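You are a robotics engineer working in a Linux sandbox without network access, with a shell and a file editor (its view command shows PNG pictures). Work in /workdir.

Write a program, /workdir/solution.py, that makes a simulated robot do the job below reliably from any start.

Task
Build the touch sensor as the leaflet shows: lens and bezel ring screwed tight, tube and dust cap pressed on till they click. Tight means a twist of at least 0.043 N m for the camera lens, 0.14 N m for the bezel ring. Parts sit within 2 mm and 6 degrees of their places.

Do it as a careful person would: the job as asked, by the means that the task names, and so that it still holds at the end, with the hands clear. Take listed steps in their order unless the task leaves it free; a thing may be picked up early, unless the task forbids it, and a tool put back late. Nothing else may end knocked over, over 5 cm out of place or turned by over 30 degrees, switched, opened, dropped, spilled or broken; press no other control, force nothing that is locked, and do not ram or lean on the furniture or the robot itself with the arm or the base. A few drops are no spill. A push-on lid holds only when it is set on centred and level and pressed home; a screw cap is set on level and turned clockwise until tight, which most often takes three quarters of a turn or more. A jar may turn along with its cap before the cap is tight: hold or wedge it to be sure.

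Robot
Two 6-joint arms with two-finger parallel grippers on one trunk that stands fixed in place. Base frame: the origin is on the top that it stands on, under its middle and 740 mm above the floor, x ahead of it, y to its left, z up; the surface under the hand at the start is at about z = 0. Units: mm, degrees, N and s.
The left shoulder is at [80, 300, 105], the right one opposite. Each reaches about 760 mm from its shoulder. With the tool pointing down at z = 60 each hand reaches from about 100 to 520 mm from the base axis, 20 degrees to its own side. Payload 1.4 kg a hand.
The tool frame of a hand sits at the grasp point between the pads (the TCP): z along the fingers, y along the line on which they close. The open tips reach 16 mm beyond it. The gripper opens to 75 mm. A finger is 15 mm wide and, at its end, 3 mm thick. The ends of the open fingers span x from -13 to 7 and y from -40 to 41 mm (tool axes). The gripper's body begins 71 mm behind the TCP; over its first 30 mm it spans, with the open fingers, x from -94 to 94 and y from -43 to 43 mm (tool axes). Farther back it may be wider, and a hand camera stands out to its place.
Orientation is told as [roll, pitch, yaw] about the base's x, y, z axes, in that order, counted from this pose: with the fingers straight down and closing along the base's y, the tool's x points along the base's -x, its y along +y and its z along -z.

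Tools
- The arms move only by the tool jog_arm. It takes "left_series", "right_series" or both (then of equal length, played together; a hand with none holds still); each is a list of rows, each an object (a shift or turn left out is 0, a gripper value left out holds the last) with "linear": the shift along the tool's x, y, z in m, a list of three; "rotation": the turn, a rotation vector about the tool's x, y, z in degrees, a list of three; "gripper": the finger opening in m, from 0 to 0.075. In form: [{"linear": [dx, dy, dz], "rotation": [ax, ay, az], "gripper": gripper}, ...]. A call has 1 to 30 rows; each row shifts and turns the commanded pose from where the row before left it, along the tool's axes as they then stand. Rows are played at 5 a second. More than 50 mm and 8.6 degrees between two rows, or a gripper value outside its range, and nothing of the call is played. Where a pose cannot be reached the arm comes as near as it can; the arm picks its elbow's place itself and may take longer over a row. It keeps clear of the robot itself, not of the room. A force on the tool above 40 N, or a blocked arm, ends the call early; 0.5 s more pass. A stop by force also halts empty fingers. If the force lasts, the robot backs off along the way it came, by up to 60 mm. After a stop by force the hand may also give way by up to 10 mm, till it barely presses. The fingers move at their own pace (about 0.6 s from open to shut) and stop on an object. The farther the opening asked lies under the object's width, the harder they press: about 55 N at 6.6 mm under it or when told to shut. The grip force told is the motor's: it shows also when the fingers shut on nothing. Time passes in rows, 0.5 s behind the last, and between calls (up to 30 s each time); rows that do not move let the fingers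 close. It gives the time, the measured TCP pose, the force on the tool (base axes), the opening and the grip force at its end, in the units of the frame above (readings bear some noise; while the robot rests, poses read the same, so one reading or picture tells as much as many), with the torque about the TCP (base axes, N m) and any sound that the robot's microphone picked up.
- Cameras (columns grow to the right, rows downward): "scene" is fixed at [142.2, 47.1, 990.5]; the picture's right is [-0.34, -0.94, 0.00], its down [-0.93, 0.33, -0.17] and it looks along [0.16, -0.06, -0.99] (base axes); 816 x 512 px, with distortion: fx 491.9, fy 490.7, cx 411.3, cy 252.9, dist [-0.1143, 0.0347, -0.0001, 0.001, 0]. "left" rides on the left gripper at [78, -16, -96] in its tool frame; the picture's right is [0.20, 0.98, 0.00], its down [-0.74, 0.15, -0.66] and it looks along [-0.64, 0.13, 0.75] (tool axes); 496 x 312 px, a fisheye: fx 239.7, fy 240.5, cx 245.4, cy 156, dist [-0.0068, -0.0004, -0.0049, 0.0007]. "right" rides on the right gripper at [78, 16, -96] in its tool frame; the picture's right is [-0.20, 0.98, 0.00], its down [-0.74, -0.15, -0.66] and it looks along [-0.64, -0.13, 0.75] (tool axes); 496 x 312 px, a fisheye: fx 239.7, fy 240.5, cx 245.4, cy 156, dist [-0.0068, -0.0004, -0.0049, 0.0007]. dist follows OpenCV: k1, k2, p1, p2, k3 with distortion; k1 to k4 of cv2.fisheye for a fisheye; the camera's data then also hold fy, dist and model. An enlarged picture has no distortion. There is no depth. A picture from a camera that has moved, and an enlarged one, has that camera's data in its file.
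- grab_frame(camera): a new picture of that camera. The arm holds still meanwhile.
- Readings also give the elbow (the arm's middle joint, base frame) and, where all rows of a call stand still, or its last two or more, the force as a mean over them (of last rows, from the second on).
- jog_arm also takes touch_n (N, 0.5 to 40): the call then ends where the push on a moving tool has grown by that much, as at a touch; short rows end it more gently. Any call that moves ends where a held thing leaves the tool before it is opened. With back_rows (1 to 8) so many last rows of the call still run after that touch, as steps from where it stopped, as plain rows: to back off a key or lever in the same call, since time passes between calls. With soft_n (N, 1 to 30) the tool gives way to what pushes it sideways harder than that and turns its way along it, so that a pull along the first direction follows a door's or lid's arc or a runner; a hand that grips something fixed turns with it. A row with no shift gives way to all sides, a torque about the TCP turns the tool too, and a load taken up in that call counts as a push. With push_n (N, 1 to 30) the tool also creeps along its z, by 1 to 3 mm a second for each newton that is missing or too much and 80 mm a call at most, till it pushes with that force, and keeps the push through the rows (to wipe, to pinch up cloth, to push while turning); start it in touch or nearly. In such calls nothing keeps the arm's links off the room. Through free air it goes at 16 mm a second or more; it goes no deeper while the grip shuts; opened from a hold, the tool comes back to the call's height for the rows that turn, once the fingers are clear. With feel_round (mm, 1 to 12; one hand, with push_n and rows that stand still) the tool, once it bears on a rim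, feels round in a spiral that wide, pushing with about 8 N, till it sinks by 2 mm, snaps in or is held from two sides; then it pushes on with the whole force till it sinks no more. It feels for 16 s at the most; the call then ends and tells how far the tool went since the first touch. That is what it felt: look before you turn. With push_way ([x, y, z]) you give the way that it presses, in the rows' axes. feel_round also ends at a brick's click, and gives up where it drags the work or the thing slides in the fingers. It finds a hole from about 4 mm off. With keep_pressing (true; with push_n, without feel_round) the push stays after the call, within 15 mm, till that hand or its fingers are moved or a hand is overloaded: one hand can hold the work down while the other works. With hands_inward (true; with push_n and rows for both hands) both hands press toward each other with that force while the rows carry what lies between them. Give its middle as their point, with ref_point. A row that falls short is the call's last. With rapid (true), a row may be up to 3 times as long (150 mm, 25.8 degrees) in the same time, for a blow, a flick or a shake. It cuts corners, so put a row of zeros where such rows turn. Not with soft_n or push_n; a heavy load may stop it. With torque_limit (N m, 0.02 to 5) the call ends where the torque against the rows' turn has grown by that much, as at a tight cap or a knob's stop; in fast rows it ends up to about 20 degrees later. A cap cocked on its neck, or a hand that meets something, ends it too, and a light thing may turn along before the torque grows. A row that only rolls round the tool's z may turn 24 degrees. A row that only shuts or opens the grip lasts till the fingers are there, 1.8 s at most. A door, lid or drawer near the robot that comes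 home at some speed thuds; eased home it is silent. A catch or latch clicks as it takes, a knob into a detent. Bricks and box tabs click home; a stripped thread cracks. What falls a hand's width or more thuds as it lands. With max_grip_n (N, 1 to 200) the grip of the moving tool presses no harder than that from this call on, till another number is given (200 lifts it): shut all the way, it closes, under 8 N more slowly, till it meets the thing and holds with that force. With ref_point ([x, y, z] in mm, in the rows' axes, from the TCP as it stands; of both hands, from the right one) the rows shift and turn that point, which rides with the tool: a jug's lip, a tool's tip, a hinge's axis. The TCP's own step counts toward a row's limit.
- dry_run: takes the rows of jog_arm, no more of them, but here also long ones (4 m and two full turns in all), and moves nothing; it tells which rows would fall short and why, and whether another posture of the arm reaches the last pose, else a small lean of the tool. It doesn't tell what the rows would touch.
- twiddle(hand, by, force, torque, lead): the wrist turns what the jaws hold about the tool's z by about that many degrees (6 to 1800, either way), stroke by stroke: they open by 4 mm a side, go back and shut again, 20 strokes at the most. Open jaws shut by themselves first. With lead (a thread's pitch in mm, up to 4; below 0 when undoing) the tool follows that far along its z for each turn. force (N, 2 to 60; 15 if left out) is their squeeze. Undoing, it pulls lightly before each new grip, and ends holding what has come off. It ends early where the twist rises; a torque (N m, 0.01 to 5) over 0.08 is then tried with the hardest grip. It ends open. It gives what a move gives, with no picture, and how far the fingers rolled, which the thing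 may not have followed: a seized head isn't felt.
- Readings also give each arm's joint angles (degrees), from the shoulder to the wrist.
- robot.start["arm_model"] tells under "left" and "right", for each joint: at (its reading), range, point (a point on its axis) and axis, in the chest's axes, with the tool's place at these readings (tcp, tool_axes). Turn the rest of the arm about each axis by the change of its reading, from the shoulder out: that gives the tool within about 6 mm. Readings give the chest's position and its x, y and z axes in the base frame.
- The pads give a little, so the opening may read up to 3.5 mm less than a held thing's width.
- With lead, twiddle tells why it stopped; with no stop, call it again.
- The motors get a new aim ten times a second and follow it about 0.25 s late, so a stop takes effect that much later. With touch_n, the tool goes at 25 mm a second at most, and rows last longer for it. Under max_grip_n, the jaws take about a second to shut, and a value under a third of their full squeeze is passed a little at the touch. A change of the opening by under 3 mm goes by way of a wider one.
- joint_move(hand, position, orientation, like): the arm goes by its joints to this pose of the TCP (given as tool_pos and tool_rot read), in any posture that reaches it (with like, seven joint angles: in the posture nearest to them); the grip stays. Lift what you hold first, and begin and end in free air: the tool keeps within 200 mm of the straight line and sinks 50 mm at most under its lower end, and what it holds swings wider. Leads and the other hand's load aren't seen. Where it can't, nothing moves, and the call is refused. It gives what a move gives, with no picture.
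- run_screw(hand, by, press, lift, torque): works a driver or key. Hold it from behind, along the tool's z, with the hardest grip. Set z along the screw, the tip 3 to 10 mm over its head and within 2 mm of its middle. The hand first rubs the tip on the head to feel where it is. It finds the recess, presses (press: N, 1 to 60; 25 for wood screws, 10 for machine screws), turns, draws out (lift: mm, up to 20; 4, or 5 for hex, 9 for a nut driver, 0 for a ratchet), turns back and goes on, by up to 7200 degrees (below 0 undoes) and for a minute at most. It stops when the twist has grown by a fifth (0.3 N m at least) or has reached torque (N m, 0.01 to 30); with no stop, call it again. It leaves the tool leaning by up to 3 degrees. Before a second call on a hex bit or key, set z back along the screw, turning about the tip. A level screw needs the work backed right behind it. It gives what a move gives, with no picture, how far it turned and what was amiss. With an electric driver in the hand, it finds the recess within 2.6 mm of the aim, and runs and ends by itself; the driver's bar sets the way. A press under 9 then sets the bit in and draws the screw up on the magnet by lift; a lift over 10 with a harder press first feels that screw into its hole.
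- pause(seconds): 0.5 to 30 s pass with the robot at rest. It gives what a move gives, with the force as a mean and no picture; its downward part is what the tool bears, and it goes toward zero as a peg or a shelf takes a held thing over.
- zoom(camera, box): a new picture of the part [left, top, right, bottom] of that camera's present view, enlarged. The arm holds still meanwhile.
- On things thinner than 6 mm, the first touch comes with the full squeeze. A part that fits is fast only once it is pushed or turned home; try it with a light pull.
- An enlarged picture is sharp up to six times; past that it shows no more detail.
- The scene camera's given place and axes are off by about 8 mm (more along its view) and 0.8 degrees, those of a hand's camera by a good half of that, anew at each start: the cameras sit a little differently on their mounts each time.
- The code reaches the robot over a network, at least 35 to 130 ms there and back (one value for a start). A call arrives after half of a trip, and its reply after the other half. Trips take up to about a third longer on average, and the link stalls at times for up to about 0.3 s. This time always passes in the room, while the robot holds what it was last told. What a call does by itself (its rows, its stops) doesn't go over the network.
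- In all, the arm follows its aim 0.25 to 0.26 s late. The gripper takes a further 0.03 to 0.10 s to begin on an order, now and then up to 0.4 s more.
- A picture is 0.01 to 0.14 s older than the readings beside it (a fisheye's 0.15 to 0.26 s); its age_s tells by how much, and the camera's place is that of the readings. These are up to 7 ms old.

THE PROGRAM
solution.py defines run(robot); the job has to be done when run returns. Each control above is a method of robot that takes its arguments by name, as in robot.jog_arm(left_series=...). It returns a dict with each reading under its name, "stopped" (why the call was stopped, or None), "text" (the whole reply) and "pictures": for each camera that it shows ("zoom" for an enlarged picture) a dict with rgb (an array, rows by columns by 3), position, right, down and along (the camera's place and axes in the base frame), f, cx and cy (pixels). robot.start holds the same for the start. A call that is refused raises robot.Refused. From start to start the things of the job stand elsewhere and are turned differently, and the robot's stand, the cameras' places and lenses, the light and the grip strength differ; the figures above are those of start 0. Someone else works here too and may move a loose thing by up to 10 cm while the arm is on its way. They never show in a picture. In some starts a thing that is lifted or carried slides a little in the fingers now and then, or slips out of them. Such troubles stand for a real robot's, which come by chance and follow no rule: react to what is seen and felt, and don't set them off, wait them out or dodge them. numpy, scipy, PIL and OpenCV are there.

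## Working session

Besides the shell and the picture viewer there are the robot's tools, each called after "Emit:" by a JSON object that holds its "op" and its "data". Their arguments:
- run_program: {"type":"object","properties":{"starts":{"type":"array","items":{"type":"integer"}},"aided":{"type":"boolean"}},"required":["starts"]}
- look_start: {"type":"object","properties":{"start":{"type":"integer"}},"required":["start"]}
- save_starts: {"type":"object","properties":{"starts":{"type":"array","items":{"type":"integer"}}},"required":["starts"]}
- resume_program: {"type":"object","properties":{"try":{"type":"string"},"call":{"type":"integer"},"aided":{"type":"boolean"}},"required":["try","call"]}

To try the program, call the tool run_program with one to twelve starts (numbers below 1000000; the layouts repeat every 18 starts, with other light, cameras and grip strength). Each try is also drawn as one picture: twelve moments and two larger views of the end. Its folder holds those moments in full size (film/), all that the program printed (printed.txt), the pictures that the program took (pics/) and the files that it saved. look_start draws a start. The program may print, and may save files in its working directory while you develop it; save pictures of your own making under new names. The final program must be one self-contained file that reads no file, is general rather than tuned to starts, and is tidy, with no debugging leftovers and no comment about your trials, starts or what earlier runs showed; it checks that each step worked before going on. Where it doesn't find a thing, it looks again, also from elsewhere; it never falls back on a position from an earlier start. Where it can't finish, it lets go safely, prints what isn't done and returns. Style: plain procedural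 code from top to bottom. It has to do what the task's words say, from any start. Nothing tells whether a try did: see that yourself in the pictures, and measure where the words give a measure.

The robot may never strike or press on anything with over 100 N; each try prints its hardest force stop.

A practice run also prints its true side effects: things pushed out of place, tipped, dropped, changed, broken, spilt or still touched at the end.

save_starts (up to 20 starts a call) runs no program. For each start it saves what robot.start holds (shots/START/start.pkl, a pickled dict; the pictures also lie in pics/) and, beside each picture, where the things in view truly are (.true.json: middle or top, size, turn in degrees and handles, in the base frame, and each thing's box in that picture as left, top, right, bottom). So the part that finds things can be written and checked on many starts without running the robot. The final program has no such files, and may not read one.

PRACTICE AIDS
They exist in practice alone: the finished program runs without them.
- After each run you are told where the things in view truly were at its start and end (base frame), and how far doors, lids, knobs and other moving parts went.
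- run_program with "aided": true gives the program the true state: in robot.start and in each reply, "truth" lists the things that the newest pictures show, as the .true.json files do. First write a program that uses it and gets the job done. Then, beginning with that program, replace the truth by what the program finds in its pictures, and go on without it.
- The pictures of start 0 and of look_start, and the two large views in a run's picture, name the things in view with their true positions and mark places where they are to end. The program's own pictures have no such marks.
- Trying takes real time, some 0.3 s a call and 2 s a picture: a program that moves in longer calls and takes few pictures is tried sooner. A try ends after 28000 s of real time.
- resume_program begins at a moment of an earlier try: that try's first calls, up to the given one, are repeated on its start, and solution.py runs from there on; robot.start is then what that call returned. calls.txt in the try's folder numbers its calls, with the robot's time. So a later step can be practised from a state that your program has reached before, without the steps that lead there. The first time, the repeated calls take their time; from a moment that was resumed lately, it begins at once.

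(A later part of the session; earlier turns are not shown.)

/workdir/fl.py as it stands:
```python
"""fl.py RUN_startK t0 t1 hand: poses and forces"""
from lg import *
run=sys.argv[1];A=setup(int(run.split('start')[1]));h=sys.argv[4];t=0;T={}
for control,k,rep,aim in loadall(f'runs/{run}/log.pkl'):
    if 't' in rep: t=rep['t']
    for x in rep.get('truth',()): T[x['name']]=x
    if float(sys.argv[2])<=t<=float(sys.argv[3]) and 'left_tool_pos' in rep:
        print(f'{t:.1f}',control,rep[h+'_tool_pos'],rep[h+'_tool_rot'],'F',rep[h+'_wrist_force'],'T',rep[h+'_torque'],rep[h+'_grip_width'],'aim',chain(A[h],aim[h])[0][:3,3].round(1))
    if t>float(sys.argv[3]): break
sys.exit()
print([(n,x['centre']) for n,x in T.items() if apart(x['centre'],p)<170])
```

Emit:
{"op": "run_program", "data": {"starts": [16,34,70,17,35,71,58,59,60,61,62,63], "aided": true}}

```text
start 16: the program ran to its end; ended at 1246 s after 1304 calls; force stops 0; side effects: none; picture: runs/023_start16/film.png
truly, at the start (base frame, mm): sensor foot middle [268.0, 55.0, 15.0], turned 12.0 degrees; camera board middle [131.0, 354.0, 8.0], turned 26.0 degrees; light ring middle [382.0, 351.0, 7.0], turned 50.0 degrees; acrylic disc middle [158.0, 112.0, 7.0], turned -51.0 degrees; gel dome middle [156.0, -36.0, 11.0], turned 86.0 degrees; camera lens middle [188.0, 329.0, 10.0], turned -112.0 degrees; sensor tube middle [293.0, 215.0, 24.0], turned 67.0 degrees; bezel ring middle [230.0, -74.0, 17.0], turned 176.0 degrees; dust cap middle [187.0, -194.0, 11.0], turned 137.0 degrees; lens holder middle [255.0, 305.0, 6.0], turned -90.0 degrees; second sensor tote middle [560.0, -360.0, 38.0], turned -90.0 degrees; leaflet middle [563.0, 128.0, 133.0], turned -94.0 degrees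; first sensor tote middle [560.0, 560.0, 38.0], turned -90.0 degrees
truly, at the end (base frame, mm): sensor foot middle [269.0, 55.0, 15.0], turned 12.0 degrees; camera board middle [269.0, 54.0, 30.0], turned 11.0 degrees; light ring middle [269.0, 55.0, 62.0], turned 94.0 degrees; camera lens middle [269.0, 54.0, 41.0], turned 138.0 degrees; sensor tube middle [269.0, 55.0, 36.0], turned 37.0 degrees; bezel ring middle [269.0, 55.0, 70.0], turned 102.0 degrees; dust cap middle [269.0, 55.0, 89.0], turned -179.0 degrees; lens holder middle [255.0, 305.0, 6.0], turned -90.0 degrees; first sensor tote middle [560.0, 560.0, 38.0], turned -90.0 degrees; grease tin middle [255.0, -945.0, 18.0], turned -80.0 degrees
141 board: the fingers do not get round the board
1246 The touch sensor is built.

start 34: the program ran to its end; ended at 1071 s after 1067 calls; force stops 0; side effects: none; picture: runs/023_start34/film.png
truly, at the start (base frame, mm): sensor foot middle [268.0, 55.0, 15.0], turned 12.0 degrees; light ring middle [382.0, 351.0, 7.0], turned 50.0 degrees; acrylic disc middle [158.0, 112.0, 7.0], turned -51.0 degrees; gel dome middle [156.0, -36.0, 11.0], turned 86.0 degrees; camera lens middle [188.0, 329.0, 10.0], turned -112.0 degrees; sensor tube middle [293.0, 215.0, 24.0], turned 67.0 degrees; bezel ring middle [230.0, -74.0, 17.0], turned 176.0 degrees; dust cap middle [187.0, -194.0, 11.0], turned 137.0 degrees; lens holder middle [255.0, 305.0, 6.0], turned -90.0 degrees; second sensor tote middle [560.0, -360.0, 38.0], turned -90.0 degrees; leaflet middle [563.0, 128.0, 133.0], turned -94.0 degrees; first sensor tote middle [560.0, 560.0, 38.0], turned -90.0 degrees
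truly, at the end (base frame, mm): sensor foot middle [268.0, 55.0, 15.0], turned 11.0 degrees; gel dome middle [268.0, 54.0, 83.0], turned 66.0 degrees; sensor tube middle [268.0, 55.0, 36.0], turned 38.0 degrees; bezel ring middle [268.0, 55.0, 70.0], turned -163.0 degrees; dust cap middle [268.0, 55.0, 89.0], turned 144.0 degrees; lens holder middle [255.0, 305.0, 6.0], turned -90.0 degrees; first sensor tote middle [560.0, 560.0, 38.0], turned -90.0 degrees; grease tin middle [255.0, -945.0, 18.0], turned -80.0 degrees
929 cap: the fingers do not get round the cap
1071 The touch sensor is built.

start 70: the program ran to its end; ended at 1256 s after 1463 calls; force stops 0; side effects: none; picture: runs/023_start70/film.png
truly, at the start (base frame, mm): sensor foot middle [268.0, 55.0, 15.0], turned 12.0 degrees; light ring middle [382.0, 351.0, 7.0], turned 50.0 degrees; acrylic disc middle [158.0, 112.0, 7.0], turned -51.0 degrees; gel dome middle [156.0, -36.0, 11.0], turned 86.0 degrees; camera lens middle [188.0, 329.0, 10.0], turned -112.0 degrees; sensor tube middle [293.0, 215.0, 24.0], turned 67.0 degrees; bezel ring middle [230.0, -74.0, 17.0], turned 176.0 degrees; dust cap middle [187.0, -194.0, 11.0], turned 137.0 degrees; lens holder middle [255.0, 305.0, 6.0], turned -90.0 degrees; second sensor tote middle [560.0, -360.0, 38.0], turned -90.0 degrees; leaflet middle [563.0, 128.0, 133.0], turned -94.0 degrees; first sensor tote middle [560.0, 560.0, 38.0], turned -90.0 degrees
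truly, at the end (base frame, mm): sensor foot middle [268.0, 55.0, 15.0], turned 6.0 degrees; sensor tube middle [268.0, 55.0, 36.0], turned 31.0 degrees; bezel ring middle [268.0, 55.0, 70.0], turned -174.0 degrees; dust cap middle [268.0, 55.0, 89.0], turned -173.0 degrees; lens holder middle [255.0, 305.0, 6.0], turned -90.0 degrees; first sensor tote middle [560.0, 560.0, 38.0], turned -90.0 degrees
178 board: a move fell short
1256 The touch sensor is built.

start 17: the program ran to its end; ended at 1115 s after 873 calls; force stops 0; side effects: none; picture: runs/023_start17/film.png
truly, at the start (base frame, mm): sensor foot middle [236.0, -153.0, 15.0], turned -80.0 degrees; light ring middle [170.0, 224.0, 7.0], turned -169.0 degrees; acrylic disc middle [282.0, -307.0, 7.0], turned -57.0 degrees; gel dome middle [158.0, -425.0, 11.0], turned -168.0 degrees; camera lens middle [160.0, -2.0, 10.0], turned -153.0 degrees; sensor tube middle [23.0, -154.0, 24.0], turned -162.0 degrees; bezel ring middle [289.0, -457.0, 17.0], turned 50.0 degrees; dust cap middle [361.0, -73.0, 11.0], turned 42.0 degrees; first sensor tote middle [510.0, 310.0, 38.0], turned -90.0 degrees; leaflet middle [592.0, -233.0, 133.0], turned -89.0 degrees; lens holder middle [205.0, 55.0, 6.0], turned -90.0 degrees; second sensor tote middle [510.0, -610.0, 38.0], turned -90.0 degrees
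truly, at the end (base frame, mm): sensor foot middle [236.0, -153.0, 15.0], turned -81.0 degrees; light ring middle [236.0, -153.0, 62.0], turned 81.0 degrees; sensor tube middle [236.0, -153.0, 36.0], turned 175.0 degrees; bezel ring middle [236.0, -153.0, 70.0], turned 127.0 degrees; dust cap middle [236.0, -153.0, 89.0], turned 31.0 degrees; second sensor tote middle [510.0, -610.0, 38.0], turned -90.0 degrees
499 tube: a move fell short
1115 The touch sensor is built.

start 35: the program ran to its end; ended at 1329 s after 967 calls; force stops 0; side effects: none; picture: runs/023_start35/film.png
truly, at the start (base frame, mm): sensor foot middle [236.0, -153.0, 15.0], turned -80.0 degrees; light ring middle [170.0, 224.0, 7.0], turned -169.0 degrees; acrylic disc middle [282.0, -307.0, 7.0], turned -57.0 degrees; gel dome middle [158.0, -425.0, 11.0], turned -168.0 degrees; camera lens middle [160.0, -2.0, 10.0], turned -153.0 degrees; sensor tube middle [23.0, -154.0, 24.0], turned -162.0 degrees; bezel ring middle [289.0, -457.0, 17.0], turned 50.0 degrees; dust cap middle [361.0, -73.0, 11.0], turned 42.0 degrees; first sensor tote middle [510.0, 310.0, 38.0], turned -90.0 degrees; leaflet middle [592.0, -233.0, 133.0], turned -89.0 degrees; lens holder middle [205.0, 55.0, 6.0], turned -90.0 degrees; second sensor tote middle [510.0, -610.0, 38.0], turned -90.0 degrees
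truly, at the end (base frame, mm): sensor foot middle [324.0, -195.0, 15.0], turned -85.0 degrees; light ring middle [324.0, -196.0, 62.0], turned 90.0 degrees; sensor tube middle [324.0, -195.0, 36.0], turned 139.0 degrees; bezel ring middle [324.0, -195.0, 70.0], turned -43.0 degrees; dust cap middle [324.0, -195.0, 89.0], turned 52.0 degrees; second sensor tote middle [510.0, -610.0, 38.0], turned -90.0 degrees; first sensor tote middle [510.0, 310.0, 38.0], turned -90.0 degrees
493 tube: a move fell short
797 bezel: the bezel has slipped out
1328 The touch sensor is built.

start 71: the program ran to its end; ended at 1128 s after 925 calls; force stops 0; side effects: none; picture: runs/023_start71/film.png
truly, at the start (base frame, mm): sensor foot middle [236.0, -153.0, 15.0], turned -80.0 degrees; camera board middle [159.0, -286.0, 8.0], turned 102.0 degrees; light ring middle [170.0, 224.0, 7.0], turned -169.0 degrees; acrylic disc middle [282.0, -307.0, 7.0], turned -57.0 degrees; gel dome middle [158.0, -425.0, 11.0], turned -168.0 degrees; camera lens middle [160.0, -2.0, 10.0], turned -153.0 degrees; sensor tube middle [23.0, -154.0, 24.0], turned -162.0 degrees; bezel ring middle [289.0, -457.0, 17.0], turned 50.0 degrees; dust cap middle [361.0, -73.0, 11.0], turned 42.0 degrees; first sensor tote middle [510.0, 310.0, 38.0], turned -90.0 degrees; leaflet middle [592.0, -233.0, 133.0], turned -89.0 degrees; lens holder middle [205.0, 55.0, 6.0], turned -90.0 degrees; second sensor tote middle [510.0, -610.0, 38.0], turned -90.0 degrees
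truly, at the end (base frame, mm): sensor foot middle [236.0, -153.0, 15.0], turned -81.0 degrees; light ring middle [236.0, -153.0, 62.0], turned -144.0 degrees; sensor tube middle [236.0, -153.0, 36.0], turned 42.0 degrees; bezel ring middle [236.0, -153.0, 70.0], turned 83.0 degrees; dust cap middle [236.0, -153.0, 89.0], turned 46.0 degrees; second sensor tote middle [510.0, -610.0, 38.0], turned -90.0 degrees; first sensor tote middle [510.0, 310.0, 38.0], turned -90.0 degrees
1128 The touch sensor is built.

start 58: the program ran to its end; ended at 1341 s after 913 calls; force stops 0; side effects: none; picture: runs/023_start58/film.png
truly, at the start (base frame, mm): sensor foot middle [137.0, 86.0, 15.0], turned -1.0 degrees; camera board middle [370.0, 286.0, 8.0], turned -138.0 degrees; light ring middle [216.0, 207.0, 7.0], turned -104.0 degrees; acrylic disc middle [136.0, -52.0, 7.0], turned -54.0 degrees; gel dome middle [252.0, -281.0, 11.0], turned -136.0 degrees; camera lens middle [221.0, 124.0, 10.0], turned 94.0 degrees; sensor tube middle [322.0, 194.0, 24.0], turned 30.0 degrees; bezel ring middle [281.0, -37.0, 17.0], turned -134.0 degrees; dust cap middle [338.0, -188.0, 11.0], turned 141.0 degrees; lens holder middle [255.0, 305.0, 6.0], turned -90.0 degrees; second sensor tote middle [560.0, -360.0, 38.0], turned -90.0 degrees; leaflet middle [612.0, 88.0, 133.0], turned -86.0 degrees; first sensor tote middle [560.0, 560.0, 38.0], turned -90.0 degrees
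truly, at the end (base frame, mm): sensor foot middle [137.0, 86.0, 15.0], turned -1.0 degrees; light ring middle [137.0, 86.0, 62.0], turned -143.0 degrees; acrylic disc middle [137.0, 86.0, 71.0], turned -46.0 degrees; gel dome middle [137.0, 86.0, 83.0], turned -88.0 degrees; sensor tube middle [137.0, 86.0, 36.0], turned -95.0 degrees; bezel ring middle [137.0, 86.0, 70.0], turned -143.0 degrees; dust cap middle [137.0, 86.0, 89.0], turned 138.0 degrees; lens holder middle [255.0, 305.0, 6.0], turned -90.0 degrees; first sensor tote middle [560.0, 560.0, 38.0], turned -90.0 degrees; grease tin middle [255.0, -945.0, 18.0], turned -80.0 degrees
50 board: the board is no longer where it was seen
422 tube: the tube has slipped out
530 tube: the tube has slipped out
590 tube: the tube is not where it was
1341 The touch sensor is built.

start 59: the program ran to its end; ended at 970 s after 727 calls; force stops 0; side effects: none; picture: runs/023_start59/film.png
truly, at the start (base frame, mm): sensor foot middle [423.0, -143.0, 15.0], turned -8.0 degrees; camera board middle [201.0, 247.0, 8.0], turned 125.0 degrees; light ring middle [419.0, 41.0, 7.0], turned 89.0 degrees; acrylic disc middle [314.0, -307.0, 7.0], turned 48.0 degrees; gel dome middle [129.0, -6.0, 11.0], turned -73.0 degrees; camera lens middle [287.0, 23.0, 10.0], turned 87.0 degrees; sensor tube middle [221.0, 120.0, 24.0], turned 71.0 degrees; bezel ring middle [94.0, -110.0, 17.0], turned 99.0 degrees; dust cap middle [297.0, -172.0, 11.0], turned -8.0 degrees; lens holder middle [255.0, 205.0, 6.0], turned -90.0 degrees; first sensor tote middle [560.0, 460.0, 38.0], turned -90.0 degrees; second sensor tote middle [560.0, -460.0, 38.0], turned -90.0 degrees; leaflet middle [654.0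, -36.0, 133.0], turned -92.0 degrees
truly, at the end (base frame, mm): sensor foot middle [242.0, -65.0, 15.0], turned 35.0 degrees; light ring middle [242.0, -65.0, 62.0], turned 59.0 degrees; sensor tube middle [242.0, -65.0, 36.0], turned 115.0 degrees; bezel ring middle [242.0, -65.0, 70.0], turned 57.0 degrees; dust cap middle [242.0, -65.0, 89.0], turned 15.0 degrees; lens holder middle [255.0, 205.0, 6.0], turned -90.0 degrees; second sensor tote middle [560.0, -460.0, 38.0], turned -90.0 degrees; first sensor tote middle [560.0, 460.0, 38.0], turned -90.0 degrees
970 The touch sensor is built.

start 60: the program ran to its end; ended at 1053 s after 785 calls; force stops 0; side effects: none; picture: runs/023_start60/film.png
truly, at the start (base frame, mm): sensor foot middle [228.0, 28.0, 15.0], turned 104.0 degrees; camera board middle [268.0, 204.0, 8.0], turned 98.0 degrees; light ring middle [159.0, 183.0, 7.0], turned 59.0 degrees; acrylic disc middle [327.0, 133.0, 7.0], turned -17.0 degrees; gel dome middle [433.0, -25.0, 11.0], turned -92.0 degrees; camera lens middle [377.0, 291.0, 10.0], turned -94.0 degrees; sensor tube middle [340.0, 48.0, 24.0], turned -104.0 degrees; bezel ring middle [299.0, -164.0, 17.0], turned -103.0 degrees; dust cap middle [287.0, -261.0, 11.0], turned -16.0 degrees; lens holder middle [255.0, 305.0, 6.0], turned -90.0 degrees; second sensor tote middle [560.0, -360.0, 38.0], turned -90.0 degrees; leaflet middle [601.0, 39.0, 133.0], turned -95.0 degrees; first sensor tote middle [560.0, 560.0, 38.0], turned -90.0 degrees
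truly, at the end (base frame, mm): sensor foot middle [228.0, 28.0, 15.0], turned 104.0 degrees; camera board middle [228.0, 28.0, 30.0], turned 103.0 degrees; light ring middle [228.0, 29.0, 62.0], turned 36.0 degrees; acrylic disc middle [227.0, 28.0, 71.0], turned -44.0 degrees; gel dome middle [228.0, 29.0, 83.0], turned -153.0 degrees; camera lens middle [228.0, 28.0, 41.0], turned -152.0 degrees; sensor tube middle [228.0, 28.0, 36.0], turned -159.0 degrees; bezel ring middle [228.0, 28.0, 70.0], turned -9.0 degrees; dust cap middle [228.0, 28.0, 89.0], turned 100.0 degrees; lens holder middle [255.0, 305.0, 6.0], turned -90.0 degrees; first sensor tote middle [560.0, 560.0, 38.0], turned -90.0 degrees; grease tin middle [255.0, -945.0, 18.0], turned -80.0 degrees
355 tube: the tube has slipped out
1053 The touch sensor is built.

start 61: the program ran to its end; ended at 1044 s after 933 calls; force stops 0; side effects: none; picture: runs/023_start61/film.png
truly, at the start (base frame, mm): sensor foot middle [228.0, 92.0, 15.0], turned 178.0 degrees; camera board middle [208.0, -312.0, 8.0], turned -152.0 degrees; light ring middle [235.0, -179.0, 7.0], turned -20.0 degrees; acrylic disc middle [328.0, 16.0, 7.0], turned -91.0 degrees; gel dome middle [65.0, 164.0, 11.0], turned -4.0 degrees; camera lens middle [94.0, 95.0, 10.0], turned -33.0 degrees; sensor tube middle [8.0, -99.0, 24.0], turned 69.0 degrees; bezel ring middle [-39.0, 198.0, 17.0], turned -19.0 degrees; dust cap middle [284.0, 196.0, 11.0], turned -131.0 degrees; lens holder middle [145.0, -105.0, 6.0], turned 90.0 degrees
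truly, at the end (base frame, mm): sensor foot middle [231.0, 94.0, 15.0], turned 164.0 degrees; acrylic disc middle [231.0, 94.0, 71.0], turned -78.0 degrees; sensor tube middle [231.0, 94.0, 36.0], turned 40.0 degrees; bezel ring middle [231.0, 94.0, 70.0], turned 95.0 degrees; dust cap middle [231.0, 94.0, 89.0], turned -169.0 degrees; second sensor tote middle [-160.0, 560.0, 38.0], turned 90.0 degrees; first sensor tote middle [-160.0, -360.0, 38.0], turned 90.0 degrees; lens holder middle [145.0, -105.0, 6.0], turned 90.0 degrees
926 bezel: stopped in row 1 (left hand): the held thing left the tool; the commanded pose is now the measured one
1044 The touch sensor is built.

start 62: the program ran to its end; ended at 1033 s after 722 calls; force stops 0; side effects: none; picture: runs/023_start62/film.png
truly, at the start (base frame, mm): sensor foot middle [159.0, 16.0, 15.0], turned -4.0 degrees; camera board middle [213.0, -154.0, 8.0], turned -108.0 degrees; light ring middle [354.0, 266.0, 7.0], turned 75.0 degrees; acrylic disc middle [269.0, -91.0, 7.0], turned 32.0 degrees; gel dome middle [287.0, -346.0, 11.0], turned -78.0 degrees; camera lens middle [294.0, 34.0, 10.0], turned -107.0 degrees; sensor tube middle [145.0, 239.0, 24.0], turned -74.0 degrees; bezel ring middle [373.0, 11.0, 17.0], turned 100.0 degrees; dust cap middle [332.0, -254.0, 11.0], turned -173.0 degrees; lens holder middle [255.0, 205.0, 6.0], turned -90.0 degrees; first sensor tote middle [560.0, 460.0, 38.0], turned -90.0 degrees; second sensor tote middle [560.0, -460.0, 38.0], turned -90.0 degrees; leaflet middle [593.0, -12.0, 133.0], turned -99.0 degrees
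truly, at the end (base frame, mm): sensor foot middle [160.0, 17.0, 15.0], turned -12.0 degrees; light ring middle [160.0, 18.0, 62.0], turned 10.0 degrees; acrylic disc middle [160.0, 18.0, 71.0], turned 53.0 degrees; gel dome middle [160.0, 18.0, 83.0], turned -2.0 degrees; camera lens middle [160.0, 18.0, 41.0], turned -153.0 degrees; sensor tube middle [160.0, 17.0, 36.0], turned -148.0 degrees; bezel ring middle [160.0, 17.0, 70.0], turned 94.0 degrees; dust cap middle [160.0, 17.0, 89.0], turned -132.0 degrees; lens holder middle [255.0, 205.0, 6.0], turned -90.0 degrees; second sensor tote middle [560.0, -460.0, 38.0], turned -90.0 degrees; first sensor tote middle [560.0, 460.0, 38.0], turned -90.0 degrees
466 ring: the ring has slipped out
1033 The touch sensor is built.

start 63: the program ran to its end; ended at 1052 s after 733 calls; force stops 0; side effects: none; picture: runs/023_start63/film.png
truly, at the start (base frame, mm): sensor foot middle [297.0, 49.0, 15.0], turned 74.0 degrees; camera board middle [138.0, 195.0, 8.0], turned -19.0 degrees; light ring middle [342.0, 179.0, 7.0], turned -158.0 degrees; acrylic disc middle [189.0, -228.0, 7.0], turned -132.0 degrees; gel dome middle [194.0, -146.0, 11.0], turned 141.0 degrees; camera lens middle [198.0, 115.0, 10.0], turned 10.0 degrees; sensor tube middle [409.0, -7.0, 24.0], turned -62.0 degrees; bezel ring middle [338.0, -196.0, 17.0], turned 157.0 degrees; dust cap middle [328.0, -100.0, 11.0], turned -163.0 degrees; lens holder middle [255.0, 205.0, 6.0], turned -90.0 degrees; first sensor tote middle [560.0, 460.0, 38.0], turned -90.0 degrees; second sensor tote middle [560.0, -460.0, 38.0], turned -90.0 degrees; leaflet middle [619.0, -30.0, 133.0], turned -92.0 degrees
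truly, at the end (base frame, mm): sensor foot middle [229.0, -17.0, 15.0], turned 54.0 degrees; light ring middle [229.0, -17.0, 62.0], turned 160.0 degrees; acrylic disc middle [229.0, -17.0, 71.0], turned -92.0 degrees; gel dome middle [229.0, -17.0, 83.0], turned 177.0 degrees; camera lens middle [229.0, -17.0, 41.0], turned -2.0 degrees; sensor tube middle [229.0, -17.0, 36.0], turned -107.0 degrees; bezel ring middle [229.0, -17.0, 70.0], turned -166.0 degrees; dust cap middle [229.0, -17.0, 89.0], turned -142.0 degrees; lens holder middle [255.0, 205.0, 6.0], turned -90.0 degrees; second sensor tote middle [560.0, -460.0, 38.0], turned -90.0 degrees; first sensor tote middle [560.0, 460.0, 38.0], turned -90.0 degrees
1052 The touch sensor is built.
```

View /workdir/runs/023_start70/film.png

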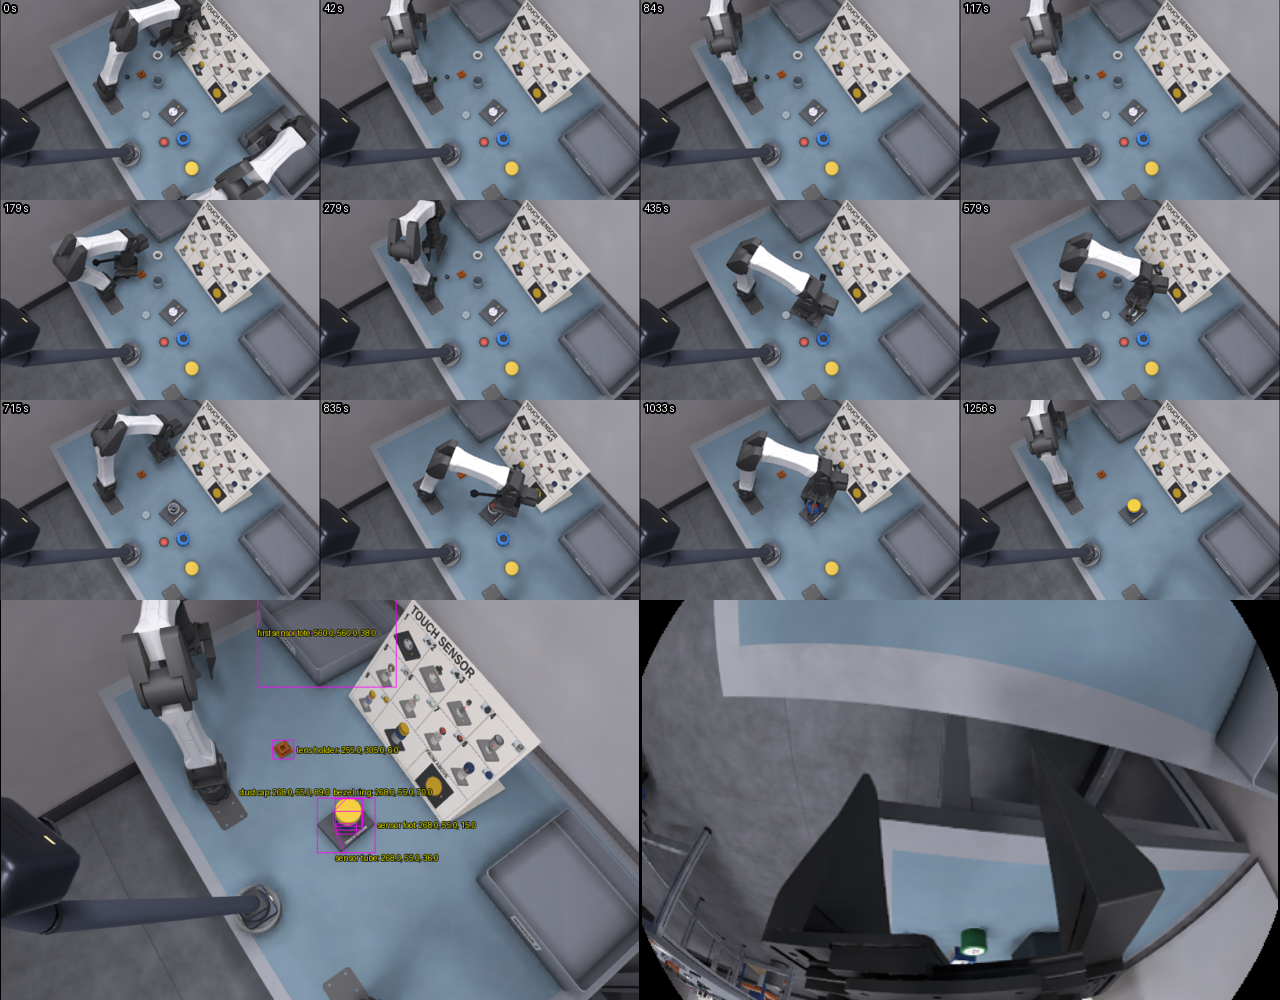

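```bash
cd /workdir && cat ot.py && for s in 16 34 70 17 35 71; do echo == $s; grep -h "grasp board\|grasp tube\|END" runs/023_start$s/out.txt | cut -c1-150; done; python ot.py 023_start16 100 145 | cut -c1-190 | tail -22; python ot.py 023_start70 140 180 | cut -c1-260 | tail -12
```

```text
import sys,re
skip=sys.argv[4].split(',') if len(sys.argv)>4 else []
for l in open(f'runs/{sys.argv[1]}/out.txt'):
    l=re.sub(r'\[ ','[',re.sub(' +',' ',l));w=l.split()
    if len(w)>1 and w[0].isdigit() and int(sys.argv[2])<=int(w[0])<=int(sys.argv[3]) and w[1] not in skip: print(re.sub(r' F -?\d+,-?\d+','',l).strip()[:210])
== 16
109 grasp board left cost 30.38 twist 12.10 lean -33 margin 7 0 rows 9  | 131,354 z0 y26 t0 F 268,55 y12
162 grasp board left cost 34.81 twist 18.19 lean -24 margin 4 4 rows 6  | 131,354 z0 y26 t0 F 268,55 y12
200 grasp board left cost 26.81 twist -90.90 lean -33 margin 4 4 rows 24  | 131,354 z0 y26 t0 F 268,55 y12
240 grasp board left cost 30.85 twist 4.87 lean -33 margin 4 4 rows 19  | 131,354 z0 y26 t0 F 268,55 y12
292 grasp board left cost 2.39 twist 59.43 lean 0 margin 7 0 rows 13  | 302,475 z0 y97 t0 F 268,55 y12
619 grasp tube left cost 2.05 twist 0.00 lean 0 margin 7 0 rows 12  | 293,215 z0 y67 t0 F 269,55 y12
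1246 END real 2183.14 cpu 266.94  | rel 0.0,0.0 z79 y-179 t0 F 269,55 y12
== 34
66 grasp board left cost 34.78 twist -82.11 lean -24 margin 4 4 rows 9  | 131,354 z0 y26 t0 F 268,55 y12
95 grasp board left cost 48.16 twist 25.70 lean -33 margin 4 4 rows 23  | 131,354 z0 y26 t0 F 268,55 y12
142 grasp board left cost 2.67 twist 9.14 lean 0 margin 7 0 rows 14  | 312,434 z0 y38 t0 F 268,55 y12
446 grasp tube left cost 2.05 twist 0.00 lean 0 margin 7 0 rows 12  | 293,215 z0 y67 t0 F 268,55 y12
1071 END real 1897.42 cpu 190.02  | rel 0.0,0.0 z79 y144 t0 F 268,55 y11
== 70
57 grasp board left cost 27.06 twist 24.08 lean -33 margin 0 10 rows 9  | 131,354 z0 y26 t0 F 268,55 y12
161 grasp board left cost 15.62 twist -69.29 lean -12 margin 4 4 rows 21  | 131,354 z0 y26 t0 F 268,55 y12
203 grasp board left cost 29.44 twist 20.87 lean -24 margin 4 4 rows 19  | 131,354 z0 y26 t0 F 268,55 y12
257 grasp board left cost 23.34 twist 2.16 lean -33 margin 4 4 rows 5  | 131,354 z0 y26 t0 F 268,55 y12
310 grasp board left cost 2.14 twist -26.26 lean 0 margin 7 0 rows 12  | 262,466 z0 y16 t0 F 268,55 y12
638 grasp tube left cost 2.06 twist 0.00 lean 0 margin 7 0 rows 13  | 293,215 z0 y67 t0 F 269,55 y12
1256 END real 2119.23 cpu 237.30  | rel 0.0,0.0 z79 y-173 t0 F 268,55 y6
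== 17
104 grasp board right cost 37.06 twist -38.98 lean -24 margin 7 0 rows 20  | 159,-286 z0 y102 t0 F 236,-153 y-80
158 grasp board right cost 1.83 twist -35.89 lean 0 margin 7 0 rows 13  | 350,-252 z0 y152 t0 F 236,-153 y-80
476 grasp tube right cost 1.47 twist -15.00 lean 0 margin 7 0 rows 46  | 23,-154 z0 y-162 t0 F 236,-153 y-80
502 grasp tube right cost 1.73 twist -44.99 lean 0 margin 7 0 rows 9  | 23,-154 z0 y-162 t0 F 236,-153 y-80
1115 END real 1813.26 cpu 161.81  | rel 0.0,0.0 z79 y31 t0 F 236,-153 y-81
== 35
104 grasp board right cost 21.84 twist -39.24 lean -12 margin 7 0 rows 21  | 159,-286 z0 y102 t0 F 236,-153 y-80
149 grasp board right cost 1.79 twist -35.83 lean 0 margin 7 0 rows 12  | 138,-95 z0 y-147 t0 F 236,-153 y-80
467 grasp tube right cost 1.77 twist -30.00 lean 0 margin 7 0 rows 28  | 23,-154 z0 y-162 t0 F 323,-195 y-80
511 grasp tube right cost 1.98 twist -45.00 lean 0 margin 7 0 rows 4  | 85,-83 z0 y163 t0 F 323,-195 y-80
1328 END real 2191.02 cpu 293.30  | rel 0.0,0.0 z79 y52 t0 F 324,-195 y-85
== 71
126 grasp board right cost 10.45 twist 15.74 lean -24 margin 7 0 rows 13  | 159,-286 z0 y102 t0 F 236,-153 y-80
135 grasp board right cost 26.95 twist -10.06 lean -33 margin 7 0 rows 5  | 159,-286 z0 y102 t0 F 236,-153 y-80
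181 grasp board right cost 2.37 twist -0.34 lean 0 margin 7 0 rows 23  | 421,-272 z0 y-178 t0 F 236,-153 y-80
504 grasp tube right cost 12.88 twist 60.00 lean 0 margin 7 0 rows 38  | 23,-154 z0 y-162 t0 F 236,-153 y-80
518 grasp tube right cost 8.17 twist 90.00 lean 0 margin 7 0 rows 7  | 23,-154 z0 y-162 t0 F 236,-153 y-80
1128 END real 1979.96 cpu 210.75  | rel 0.0,0.0 z79 y46 t0 F 236,-153 y-81
109 NOTE dry_run ["left hand would fall short: row 1 (row 1: the arm would meet the robot's body; short by 67.0 mm and 8.0 degrees; no clear posture reaches the last pose from here)"] | 131,
109 NOTE dry_run ["left hand would fall short: row 1 (row 1: the arm would meet the robot's body; short by 77.0 mm and 52.0 degrees; no clear posture reaches the last pose from here)"] | 131
109 NOTE dry_run ["left hand would fall short: row 1 (row 1: the arm would meet the robot's body; short by 39.0 mm and 6.0 degrees; no clear posture reaches the last pose from here; it does"
109 NOTE dry_run ["left hand would fall short: row 1 (row 1: the arm would meet the robot's body; short by 68.0 mm and 9.0 degrees; no clear posture reaches the last pose from here)"] | 131,
109 NOTE dry_run ["left hand would fall short: row 1 (row 1: the arm would meet the robot's body; short by 60.0 mm and 4.0 degrees; no clear posture reaches the last pose from here)"] | 131,
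109 NOTE dry_run ["left hand would fall short: row 1 (row 1: the arm would meet the robot's body; short by 77.0 mm and 24.0 degrees; no clear posture reaches the last pose from here)"] | 131
109 grasp board left cost 30.38 twist 12.10 lean -33 margin 7 0 rows 9 | 131,354 z0 y26 t0 y12
124 recognise board 14 [-5. 13.6 -5.1 -0.3 -0.5 0.8] 0.54 #9 | 131,354 z0 y26 t0 y12
124 mark board [1.5 -0.5] | 131,354 z0 y26 t0 y12
128 recognise board 8 [-4.1 -0.5 -3.1 0.8 0.1 -0.7] 0.47 #10 | 131,354 z0 y26 t0 y12
128 mark board [1.5 -0.5] | 131,354 z0 y26 t0 y12
130 NOTE jog_arm ["left hand out of reach, approached as far as the arm can: row 4 (row 4: the arm would meet the robot's body; short by 3.0 mm and 0.0 degrees)"] | 131,354 z0 y26 t0 y12
131 recognise board 5 [0.3 -0.4 1.1 -0.2 0.4 0.2] 0.47 #11 | 131,354 z0 y26 t0 y12
131 mark board [1.5 -0.5] | 131,354 z0 y26 t0 y12
132 NOTE jog_arm ["left hand out of reach, approached as far as the arm can: row 1 (row 1: the arm would meet the robot's body; short by 5.0 mm and 1.0 degrees)"] | 131,354 z0 y26 t0 y12
133 NOTE jog_arm ["left hand out of reach, approached as far as the arm can: row 1 (row 1: the arm would meet the robot's body; short by 5.0 mm and 1.0 degrees)"] | 131,354 z0 y26 t0 y12
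135 NOTE jog_arm ["left hand out of reach, approached as far as the arm can: row 1 (row 1: the arm would meet the robot's body; short by 7.0 mm and 1.0 degrees)"] | 131,354 z0 y26 t0 y12
136 NOTE jog_arm ["left hand out of reach, approached as far as the arm can: row 1 (row 1: the arm would meet the robot's body; short by 7.0 mm and 1.0 degrees)"] | 131,354 z0 y26 t0 y12
138 NOTE jog_arm ["left hand out of reach, approached as far as the arm can: row 1 (row 1: the arm would meet the robot's body; short by 8.0 mm and 1.0 degrees)"] | 131,354 z0 y26 t0 y12
140 NOTE jog_arm ["left hand out of reach, approached as far as the arm can: row 1 (row 1: the arm would meet the robot's body; short by 9.0 mm and 1.0 degrees)"] | 131,354 z0 y26 t0 y12
141 settled 5 [-1.2 0.6 -5. 0.5 -0.1 -0.1] | 131,354 z0 y26 t0 y12
141 PRINT board: the fingers do not get round the board | 131,354 z0 y26 t0 y12
161 NOTE dry_run ["left hand would fall short: row 1 (row 1: the arm would meet the robot's body; short by 72.0 mm and 38.0 degrees; no clear posture reaches the last pose from here; it doe"] | 131,354 z0 y26 t
161 NOTE dry_run ["left hand would fall short: row 1 (row 1: the arm would meet the robot's body; short by 61.0 mm and 51.0 degrees; no clear posture reaches the last pose from here; it doe"] | 131,354 z0 y26 t
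161 NOTE dry_run ["left hand would fall short: row 1 (row 1: the arm would meet the robot's body; short by 55.0 mm and 46.0 degrees; another posture of the arm reaches the last pose)"] | 131,354 z0 y26 t0 y12
161 grasp board left cost 15.62 twist -69.29 lean -12 margin 4 4 rows 21 | 131,354 z0 y26 t0 y12
171 recognise board 14 [2.9 -9.4 -0. 0.6 -2.1 0.4] 0.49 #11 | 131,354 z0 y26 t0 y12
171 mark board [1.5 -0.5] | 131,354 z0 y26 t0 y12
171 NOTE dry_run ["left hand would fall short: row 1 (row 1: the arm would meet the robot's body; short by 25.0 mm and 1.0 degrees; another posture of the arm reaches the last pose)"] | 131,354 z0 y26 t0 y12
175 NOTE jog_arm ["left hand out of reach, approached as far as the arm can: row 3 (row 3: the arm would meet the robot's body; short by 11.0 mm and 0.0 degrees)"] | 131,354 z0 y26 t0 y12
176 recognise board 8 [-1.3 -0.1 2.2 -0.3 -0.1 -0.1] 0.47 #12 | 131,354 z0 y26 t0 y12
176 mark board [1.5 -0.5] | 131,354 z0 y26 t0 y12
177 NOTE jog_arm ["left hand out of reach, approached as far as the arm can: row 2 (row 2: the arm would meet the robot's body; short by 5.0 mm and 0.0 degrees)"] | 131,354 z0 y26 t0 y12
178 PRINT board: a move fell short | 131,354 z0 y26 t0 y12
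```

```bash
cd /workdir && python ot.py 023_start17 476 502 | cut -c1-230 | tail -9; echo; python ot.py 023_start34 905 950 | cut -c1-200 | tail -14; echo; python ot.py 023_start61 895 945 turn| cut -c1-200 | tail -14;  python ot.py 023_start61 915 927 | cut -c1-200 | tail -5; echo; python ot.py 023_start58 415 660 NOTE,settled,mark,candidate,gauge,pressed,lying | cut -c1-200 | tail -50
```

```text
493 recognise tube 14 [-2.3 1.5 4.5 0.9 0.3 -2.2] 0.60 #47 | 23,-154 z0 y-162 t0 y-80
497 recognise tube 8 [-0.7 0.4 -0.5 0.2 0.2 -0.5] 0.60 #48 | 23,-154 z0 y-162 t0 y-80
498 NOTE jog_arm ["right hand out of reach, approached as far as the arm can: row 2 (row 2: the arm would meet the robot's body; short by 7.0 mm and 0.0 degrees)"] | 23,-154 z0 y-162 t0 y-80
499 PRINT tube: a move fell short | 23,-154 z0 y-162 t0 y-80
502 foot spot [241.2 -156.7] 1 [212. -72.] 3.60 104.00 | 23,-154 z0 y-162 t0 y-80
502 NOTE dry_run ["right hand would fall short: row 1 (row 1: the arm would meet the robot's body; short by 17.0 mm and 10.0 degrees; another posture of the arm reaches the last pose)"] | 23,-154 z0 y-162 t0 y-
502 NOTE dry_run ["right hand would fall short: row 11, 12 (row 11: the arm would meet the robot's body; short by 7.0 mm and 0.0 degrees; no clear posture reaches the last pose from here; i"] | 23,-154 z0 y-162
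502 NOTE dry_run ["right hand would fall short: row 1 (row 1: the arm would meet the robot's body; short by 33.0 mm and 21.0 degrees; no clear posture reaches the last pose from here; it do"] | 23,-154 z0 y-162
502 grasp tube right cost 1.73 twist -44.99 lean 0 margin 7 0 rows 9 | 23,-154 z0 y-162 t0 y-80

905 turn 10.44 0.04 56.20 [-1.4 -1.6 -3. 1.7 0.4 -0.3] [-1.4, 1.7, 3.2] | rel 0.0,0.0 z53 y-141 t0 y11
906 turn -7.39 0.25 56.20 [-1.6 -1.8 -2.3 1.8 0. -0.4] [1.1, -0.8, 5.9] | rel 1.0,-0.2 z53 y-159 t0 y11
907 turn -11.29 0.26 56.20 [-1.7 -1.8 -2.3 1.8 0. -0.4] [0.4, -1.4, 6.5] | rel 1.0,-0.2 z53 y-163 t0 y11
911 ===== cap | 187,-194 z0 y137 t0 y11
911 foot spot [266.1 34. ] 1 [236. -24.] 3.44 167.88 | 187,-194 z0 y137 t0 y11
911 grasp cap left cost 8.26 twist 15.00 lean 12 margin 7 0 rows 13 | 187,-194 z0 y137 t0 y11
918 recognise cap 14 [-2.2 -8.1 0.4 -0.2 0.4 0. ] 0.71 #115 | 187,-194 z0 y137 t0 y11
921 recognise cap 8 [-1.2 -0.5 0.6 -0.3 0. 0. ] 0.68 #116 | 187,-194 z0 y137 t0 y11
923 recognise cap 5 [-0.5 0.5 -0.8 0.1 -0. 0. ] 0.68 #117 | 187,-194 z0 y137 t0 y11
929 settled 5 [-1.8 3.8 -13. 1. 0.1 -0. ] | 187,-194 z0 y137 t0 y11
929 PRINT cap: the fingers do not get round the cap | 187,-194 z0 y137 t0 y11
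934 foot spot [266.1 34. ] 1 [236. -24.] 3.44 171.94 | 187,-194 z0 y137 t0 y11
946 NOTE dry_run ["right hand would fall short: row 1 (row 1: the arm would meet the robot's body; short by 165.0 mm and 75.0 degrees; another posture of the arm reaches the last pose)"] | 187,-194 z0
946 grasp cap right cost 8.84 twist 45.00 lean 0 margin 7 0 rows 33 | 187,-194 z0 y137 t0 y11

907 recognise foot 12 [-0.2 0.1 0.2 0.1 -0.2 -0.1] 0.60 #110 | rel 0.0,0.0 z53 y-130 t0 y178
907 mark foot [1.5 0. ] | rel 0.0,0.0 z53 y-130 t0 y178
910 settled 1 [-0.8 -0.4 1. -0.1 0. -0. ] | rel 0.0,0.0 z53 y-130 t0 y178
926 NOTE jog_arm ['stopped in row 1 (left hand): the held thing left the tool; the commanded pose is now the measured one'] | rel 0.0,0.0 z53 y108 t0 y177
926 PRINT bezel: stopped in row 1 (left hand): the held thing left the tool; the commanded pose is now the measured one | rel 0.0,0.0 z53 y108 t0 y177
938 recognise foot 14 [0.3 0.2 0.3 0.2 0. -1.4] 0.60 #111 | rel 0.0,0.0 z53 y108 t0 y177
938 mark foot [1.5 0. ] | rel 0.0,0.0 z53 y108 t0 y177
945 recognise foot 12 [0.2 -0.5 0.8 0. -0.2 -0.6] 0.59 #112 | rel 0.0,0.0 z53 y108 t0 y177
945 mark foot [0. -0.5] | rel 0.0,0.0 z53 y108 t0 y177
922 turn -25.60 0.11 56.50 [0.7 -6.6 -1.6 -0.3 -0.5 -0.8] [1.6, -2.4, 5.6] | rel 0.0,0.0 z53 y110 t0 y178
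924 turn -42.32 0.06 56.20 [-1.2 -9.4 -1.7 -1.1 -0.4 -1.5] [1.1, -2.7, 5.0] | rel 0.0,0.0 z53 y109 t0 y177
925 turn -60.21 0.10 38.80 [-9.9 -23.8 -7.6 -4.6 2.6 -4.7] [-1.7, -4.8, 1.4] | rel 0.1,-1.0 z53 y108 t0 y177
926 NOTE jog_arm ['stopped in row 1 (left hand): the held thing left the tool; the commanded pose is now the measured one'] | rel 0.0,0.0 z53 y108 t0 y177
926 PRINT bezel: stopped in row 1 (left hand): the held thing left the tool; the commanded pose is now the measured one | rel 0.0,0.0 z53 y108 t0 y177

416 closed tube 48.10 | 322,193 z0 y30 t0 y-1
418 held tube [-0.6 -0.8 0.4 -0. -0. -0. ] 0.64 #55 | 321,194 z18 y30 t0 y-1
422 PRINT tube: the tube has slipped out | 270,71 z-10 y44 t90 y-1
433 scene tube [202. 218.] 0.43 True | 270,71 z-10 y44 t90 y-1
433 scene tube [236. -242.] 0.40 False | 270,71 z-10 y44 t90 y-1
433 recognise tube 12 [1. -6. -1.2 0. 0. -0. ] 0.19 #56 | 270,71 z-10 y44 t90 y-1
433 scene tube [266. -14.] 0.38 True | 270,71 z-10 y44 t90 y-1
433 scene tube [128. -246.] 0.25 False | 270,71 z-10 y44 t90 y-1
433 recognise tube 12 [-14.2 -2.1 -0.5 0. -0. 0. ] 0.08 #57 | 270,71 z-10 y44 t90 y-1
433 scene fallen tube [array([266. , 90. , 80.1]), array([74., 432., 21.]), array([236. , 108. , 19.7]), array([106. , 418. , 19.2]), array([129.7, 103. , 24.9])] | 270,71 z-10 y44 t90 y-1
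433 foot spot [129.7 103. ] 2 [124. 72.] 4.21 84.69 | 270,71 z-10 y44 t90 y-1
438 grasp tube left cost 2.07 twist 0.00 lean 0 margin 7 0 rows 26 | 270,71 z-10 y44 t90 y-1
446 grasp tube left cost 14.43 twist -1.61 lean -12 margin 7 0 rows 4 | 270,71 z-10 y44 t90 y-1
514 recognise tube 8 [-0.4 0.7 4.6 -0. -0. -0.1] 0.42 #66 | 270,71 z-10 y44 t90 y-1
516 recognise tube 5 [0.2 -0.5 -1.2 -0.8 -0.8 -0.3] 0.51 #67 | 270,71 z-10 y44 t90 y-1
523 closed tube 47.90 | 271,71 z-10 y44 t90 y-1
525 held tube [-0.4 -0.6 -0.3 -0.1 -0.1 -0.1] 0.60 #68 | 271,70 z6 y43 t90 y-1
525 set aside tube [332. 128.] 0.52 | 271,70 z6 y43 t90 y-1
530 PRINT tube: the tube has slipped out | 298,92 z-10 y25 t90 y-1
542 scene tube [202. 218.] 0.43 True | 298,92 z-10 y25 t90 y-1
542 scene tube [236. -242.] 0.39 False | 298,92 z-10 y25 t90 y-1
542 recognise tube 12 [1. -6.1 -1.4 0. 0. 0. ] 0.19 #69 | 298,92 z-10 y25 t90 y-1
542 scene tube [266. -14.] 0.38 True | 298,92 z-10 y25 t90 y-1
542 scene tube [128. -246.] 0.25 False | 298,92 z-10 y25 t90 y-1
542 recognise tube 12 [-14.2 -2.1 -0.5 -0. -0. 0. ] 0.08 #70 | 298,92 z-10 y25 t90 y-1
542 scene fallen tube [array([294. , 110. , 88.5]), array([276. , 140. , 22.8]), array([312. , 80. , 18.2]), array([76. , 432. , 17.8])] | 298,92 z-10 y25 t90 y-1
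542 foot spot [129.7 103. ] 2 [124. 72.] 4.21 84.69 | 298,92 z-10 y25 t90 y-1
546 grasp tube left cost 2.09 twist 0.00 lean 0 margin 7 0 rows 24 | 298,92 z-10 y25 t90 y-1
554 grasp tube left cost 13.47 twist -53.63 lean 42 margin 7 0 rows 14 | 298,92 z-10 y25 t90 y-1
590 PRINT tube: the tube is not where it was | 298,92 z-10 y25 t90 y-1
633 scene tube [202. 218.] 0.43 True | 298,92 z-10 y25 t90 y-1
633 scene tube [236. -242.] 0.39 False | 298,92 z-10 y25 t90 y-1
633 recognise tube 12 [1. -6.3 -1.7 0. 0. 0. ] 0.20 #78 | 298,92 z-10 y25 t90 y-1
633 scene tube [266. -14.] 0.38 True | 298,92 z-10 y25 t90 y-1
633 scene tube [130. -246.] 0.26 False | 298,92 z-10 y25 t90 y-1
633 recognise tube 12 [-16. -2.7 -0.4 -0. -0. -0. ] 0.08 #79 | 298,92 z-10 y25 t90 y-1
633 scene fallen tube [array([294. , 110. , 88.9]), array([276. , 140. , 22.5]), array([312. , 80. , 18.5]), array([206. , 616. , 16.6])] | 298,92 z-10 y25 t90 y-1
633 foot spot [129.7 103. ] 2 [124. 72.] 4.21 84.69 | 298,92 z-10 y25 t90 y-1
633 grasp tube left cost 2.09 twist 0.00 lean 0 margin 7 0 rows 24 | 298,92 z-10 y25 t90 y-1
644 grasp tube left cost 14.38 twist -28.18 lean -12 margin 7 0 rows 7 | 298,92 z-10 y25 t90 y-1
```

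```bash
cd /workdir && python ot.py 023_start61 893 1000 recognise,mark,errors | cut -c1-200 | tail -42; python fl.py 023_start34 917 930 left | cut -c1-200
```

```text
894 turn -67.41 0.07 56.10 [-1.6 -2.1 0.7 0.6 -0.6 -0.6] [1.6, -0.3, 5.6] | rel 0.0,0.0 z53 y-109 t0 y178
895 turn -86.72 0.05 56.10 [-1.5 -1.6 0.5 -0.1 -0.7 -0.5] [0.7, -2.2, 4.5] | rel 0.0,0.0 z53 y-129 t0 y178
910 settled 1 [-0.8 -0.4 1. -0.1 0. -0. ] | rel 0.0,0.0 z53 y-130 t0 y178
914 turn 85.86 0.02 56.30 [0.6 0.1 -1.5 0.5 0.3 0.1] [-2.2, 1.0, 3.4] | rel 0.0,0.0 z53 y-149 t0 y178
915 turn 66.78 0.05 56.30 [0.9 -0.4 -1.7 0.6 0.3 0. ] [-0.1, 2.0, 3.6] | rel 0.0,0.0 z53 y-168 t0 y178
916 turn 47.68 0.04 56.30 [1. -1.3 -1.5 0.7 0.3 -0.1] [-1.1, 2.7, 5.0] | rel 0.0,0.0 z53 y173 t0 y178
918 turn 28.46 0.09 56.40 [1. -1.9 -1.5 0.8 0.3 -0.1] [-1.0, 2.6, 4.0] | rel 0.0,0.0 z53 y154 t0 y178
919 turn 9.53 0.08 56.40 [0.7 -2.6 -1.4 0.9 0.1 -0.3] [-0.9, 1.5, 4.8] | rel 0.0,0.0 z53 y135 t0 y178
921 turn -8.22 0.24 56.40 [0.3 -3.1 -1.1 0.7 -0.1 -0.4] [0.5, -1.1, 5.2] | rel 0.0,0.0 z53 y117 t0 y178
922 turn -25.60 0.11 56.50 [0.7 -6.6 -1.6 -0.3 -0.5 -0.8] [1.6, -2.4, 5.6] | rel 0.0,0.0 z53 y110 t0 y178
924 turn -42.32 0.06 56.20 [-1.2 -9.4 -1.7 -1.1 -0.4 -1.5] [1.1, -2.7, 5.0] | rel 0.0,0.0 z53 y109 t0 y177
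925 turn -60.21 0.10 38.80 [-9.9 -23.8 -7.6 -4.6 2.6 -4.7] [-1.7, -4.8, 1.4] | rel 0.1,-1.0 z53 y108 t0 y177
926 NOTE jog_arm ['stopped in row 1 (left hand): the held thing left the tool; the commanded pose is now the measured one'] | rel 0.0,0.0 z53 y108 t0 y177
926 PRINT bezel: stopped in row 1 (left hand): the held thing left the tool; the commanded pose is now the measured one | rel 0.0,0.0 z53 y108 t0 y177
968 settled 1 [-0.9 -0.1 -0.5 0.2 -0. -0.1] | rel 0.0,0.0 z53 y108 t0 y177
972 turn 88.16 0.47 56.20 [2.8 1.4 -0.8 0.6 0.1 0.5] [-0.9, 1.7, 1.2] | rel 0.0,0.0 z53 y99 t0 y167
972 turn 83.96 0.43 56.10 [4.7 2.2 -1. 1.1 0.1 1. ] [-1.2, 3.0, 3.9] | rel 0.0,0.0 z53 y95 t0 y164
977 ===== cap | 284,196 z0 y-131 t0 y164
977 foot spot [219.1 103.4] 0 [220. 104.] 3.01 87.88 | 284,196 z0 y-131 t0 y164
977 grasp cap left cost 1.85 twist 0.00 lean 0 margin 7 0 rows 20 | 284,196 z0 y-131 t0 y164
992 settled 2 [-0.6 -0.7 -0.8 -0.1 0.1 -0.1] | 284,196 z0 y-131 t0 y164
993 closed cap 54.30 | 284,196 z0 y-131 t0 y164
995 held cap [0.3 0.9 0.1 0.1 0. -0. ] 0.72 #119 | 283,196 z21 y-131 t0 y164
917.6 jog_arm [170.1, -188.4, 103.9] [-2.5, -16.0, -58.0] F [-0.5, 4.5, -0.9] T [-0.01, 0.01, -0.04] 74.9 aim [261.8  43.4 117.4]
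918.3 joint_move [170.7, -187.4, 102.0] [-2.4, -15.6, -58.0] F [0.4, -0.8, 0.6] T [0.01, -0.03, 0.0] 74.9 aim [ 168.2 -188.4   95.3]
920.6 jog_arm [172.0, -202.4, 60.4] [-2.4, -15.6, -58.2] F [-0.7, 1.1, 0.6] T [0.01, 0.05, -0.03] 74.9 aim [ 170.1 -188.3  103.7]
922.8 jog_arm [172.9, -208.4, 37.7] [-2.4, -15.6, -58.2] F [-0.6, 2.8, -1.2] T [-0.03, 0.01, -0.04] 74.9 aim [ 169.6 -203.4   48.8]
924.0 jog_arm [172.6, -208.6, 35.4] [-2.4, -15.5, -58.2] F [0.1, 2.6, -0.2] T [0.0, 0.01, 0.02] 74.9 aim [ 171.  -208.5   26.3]
925.0 jog_arm [173.2, -210.3, 34.8] [-2.5, -15.8, -58.2] F [0.3, -1.2, 1.1] T [0.05, 0.01, -0.03] 74.9 aim [ 169.7 -208.2   23.5]
925.7 jog_arm [172.2, -207.2, 29.7] [-2.2, -14.9, -58.3] F [1.1, 0.5, 0.9] T [0.0, 0.02, 0.02] 74.9 aim [ 170.4 -208.7   23.5]
926.5 jog_arm [173.0, -207.6, 31.3] [-2.2, -15.2, -58.2] F [0.5, 1.8, -1.6] T [0.03, 0.01, -0.04] 74.9 aim [ 168.7 -204.5   25.7]
927.2 jog_arm [174.1, -213.5, 40.1] [-2.8, -16.9, -58.1] F [1.0, 1.7, -1.0] T [-0.02, 0.01, -0.01] 74.9 aim [ 171.9 -214.9   47.7]
928.1 jog_arm [172.0, -209.3, 37.2] [-2.5, -15.6, -58.3] F [-0.3, 1.6, 0.0] T [-0.02, 0.03, -0.01] 74.9 aim [ 170.2 -215.7   48.7]
929.1 jog_arm [173.8, -211.9, 46.6] [-2.8, -16.6, -58.1] F [1.0, -2.8, 1.4] T [0.0, -0.01, 0.01] 74.9 aim [ 167.2 -203.9   22.7]
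929.9 jog_arm [172.9, -209.0, 42.6] [-2.5, -15.8, -58.2] F [0.5, -0.7, 0.1] T [0.02, -0.01, -0.01] 74.9 aim [ 172.2 -209.8   39. ]
```

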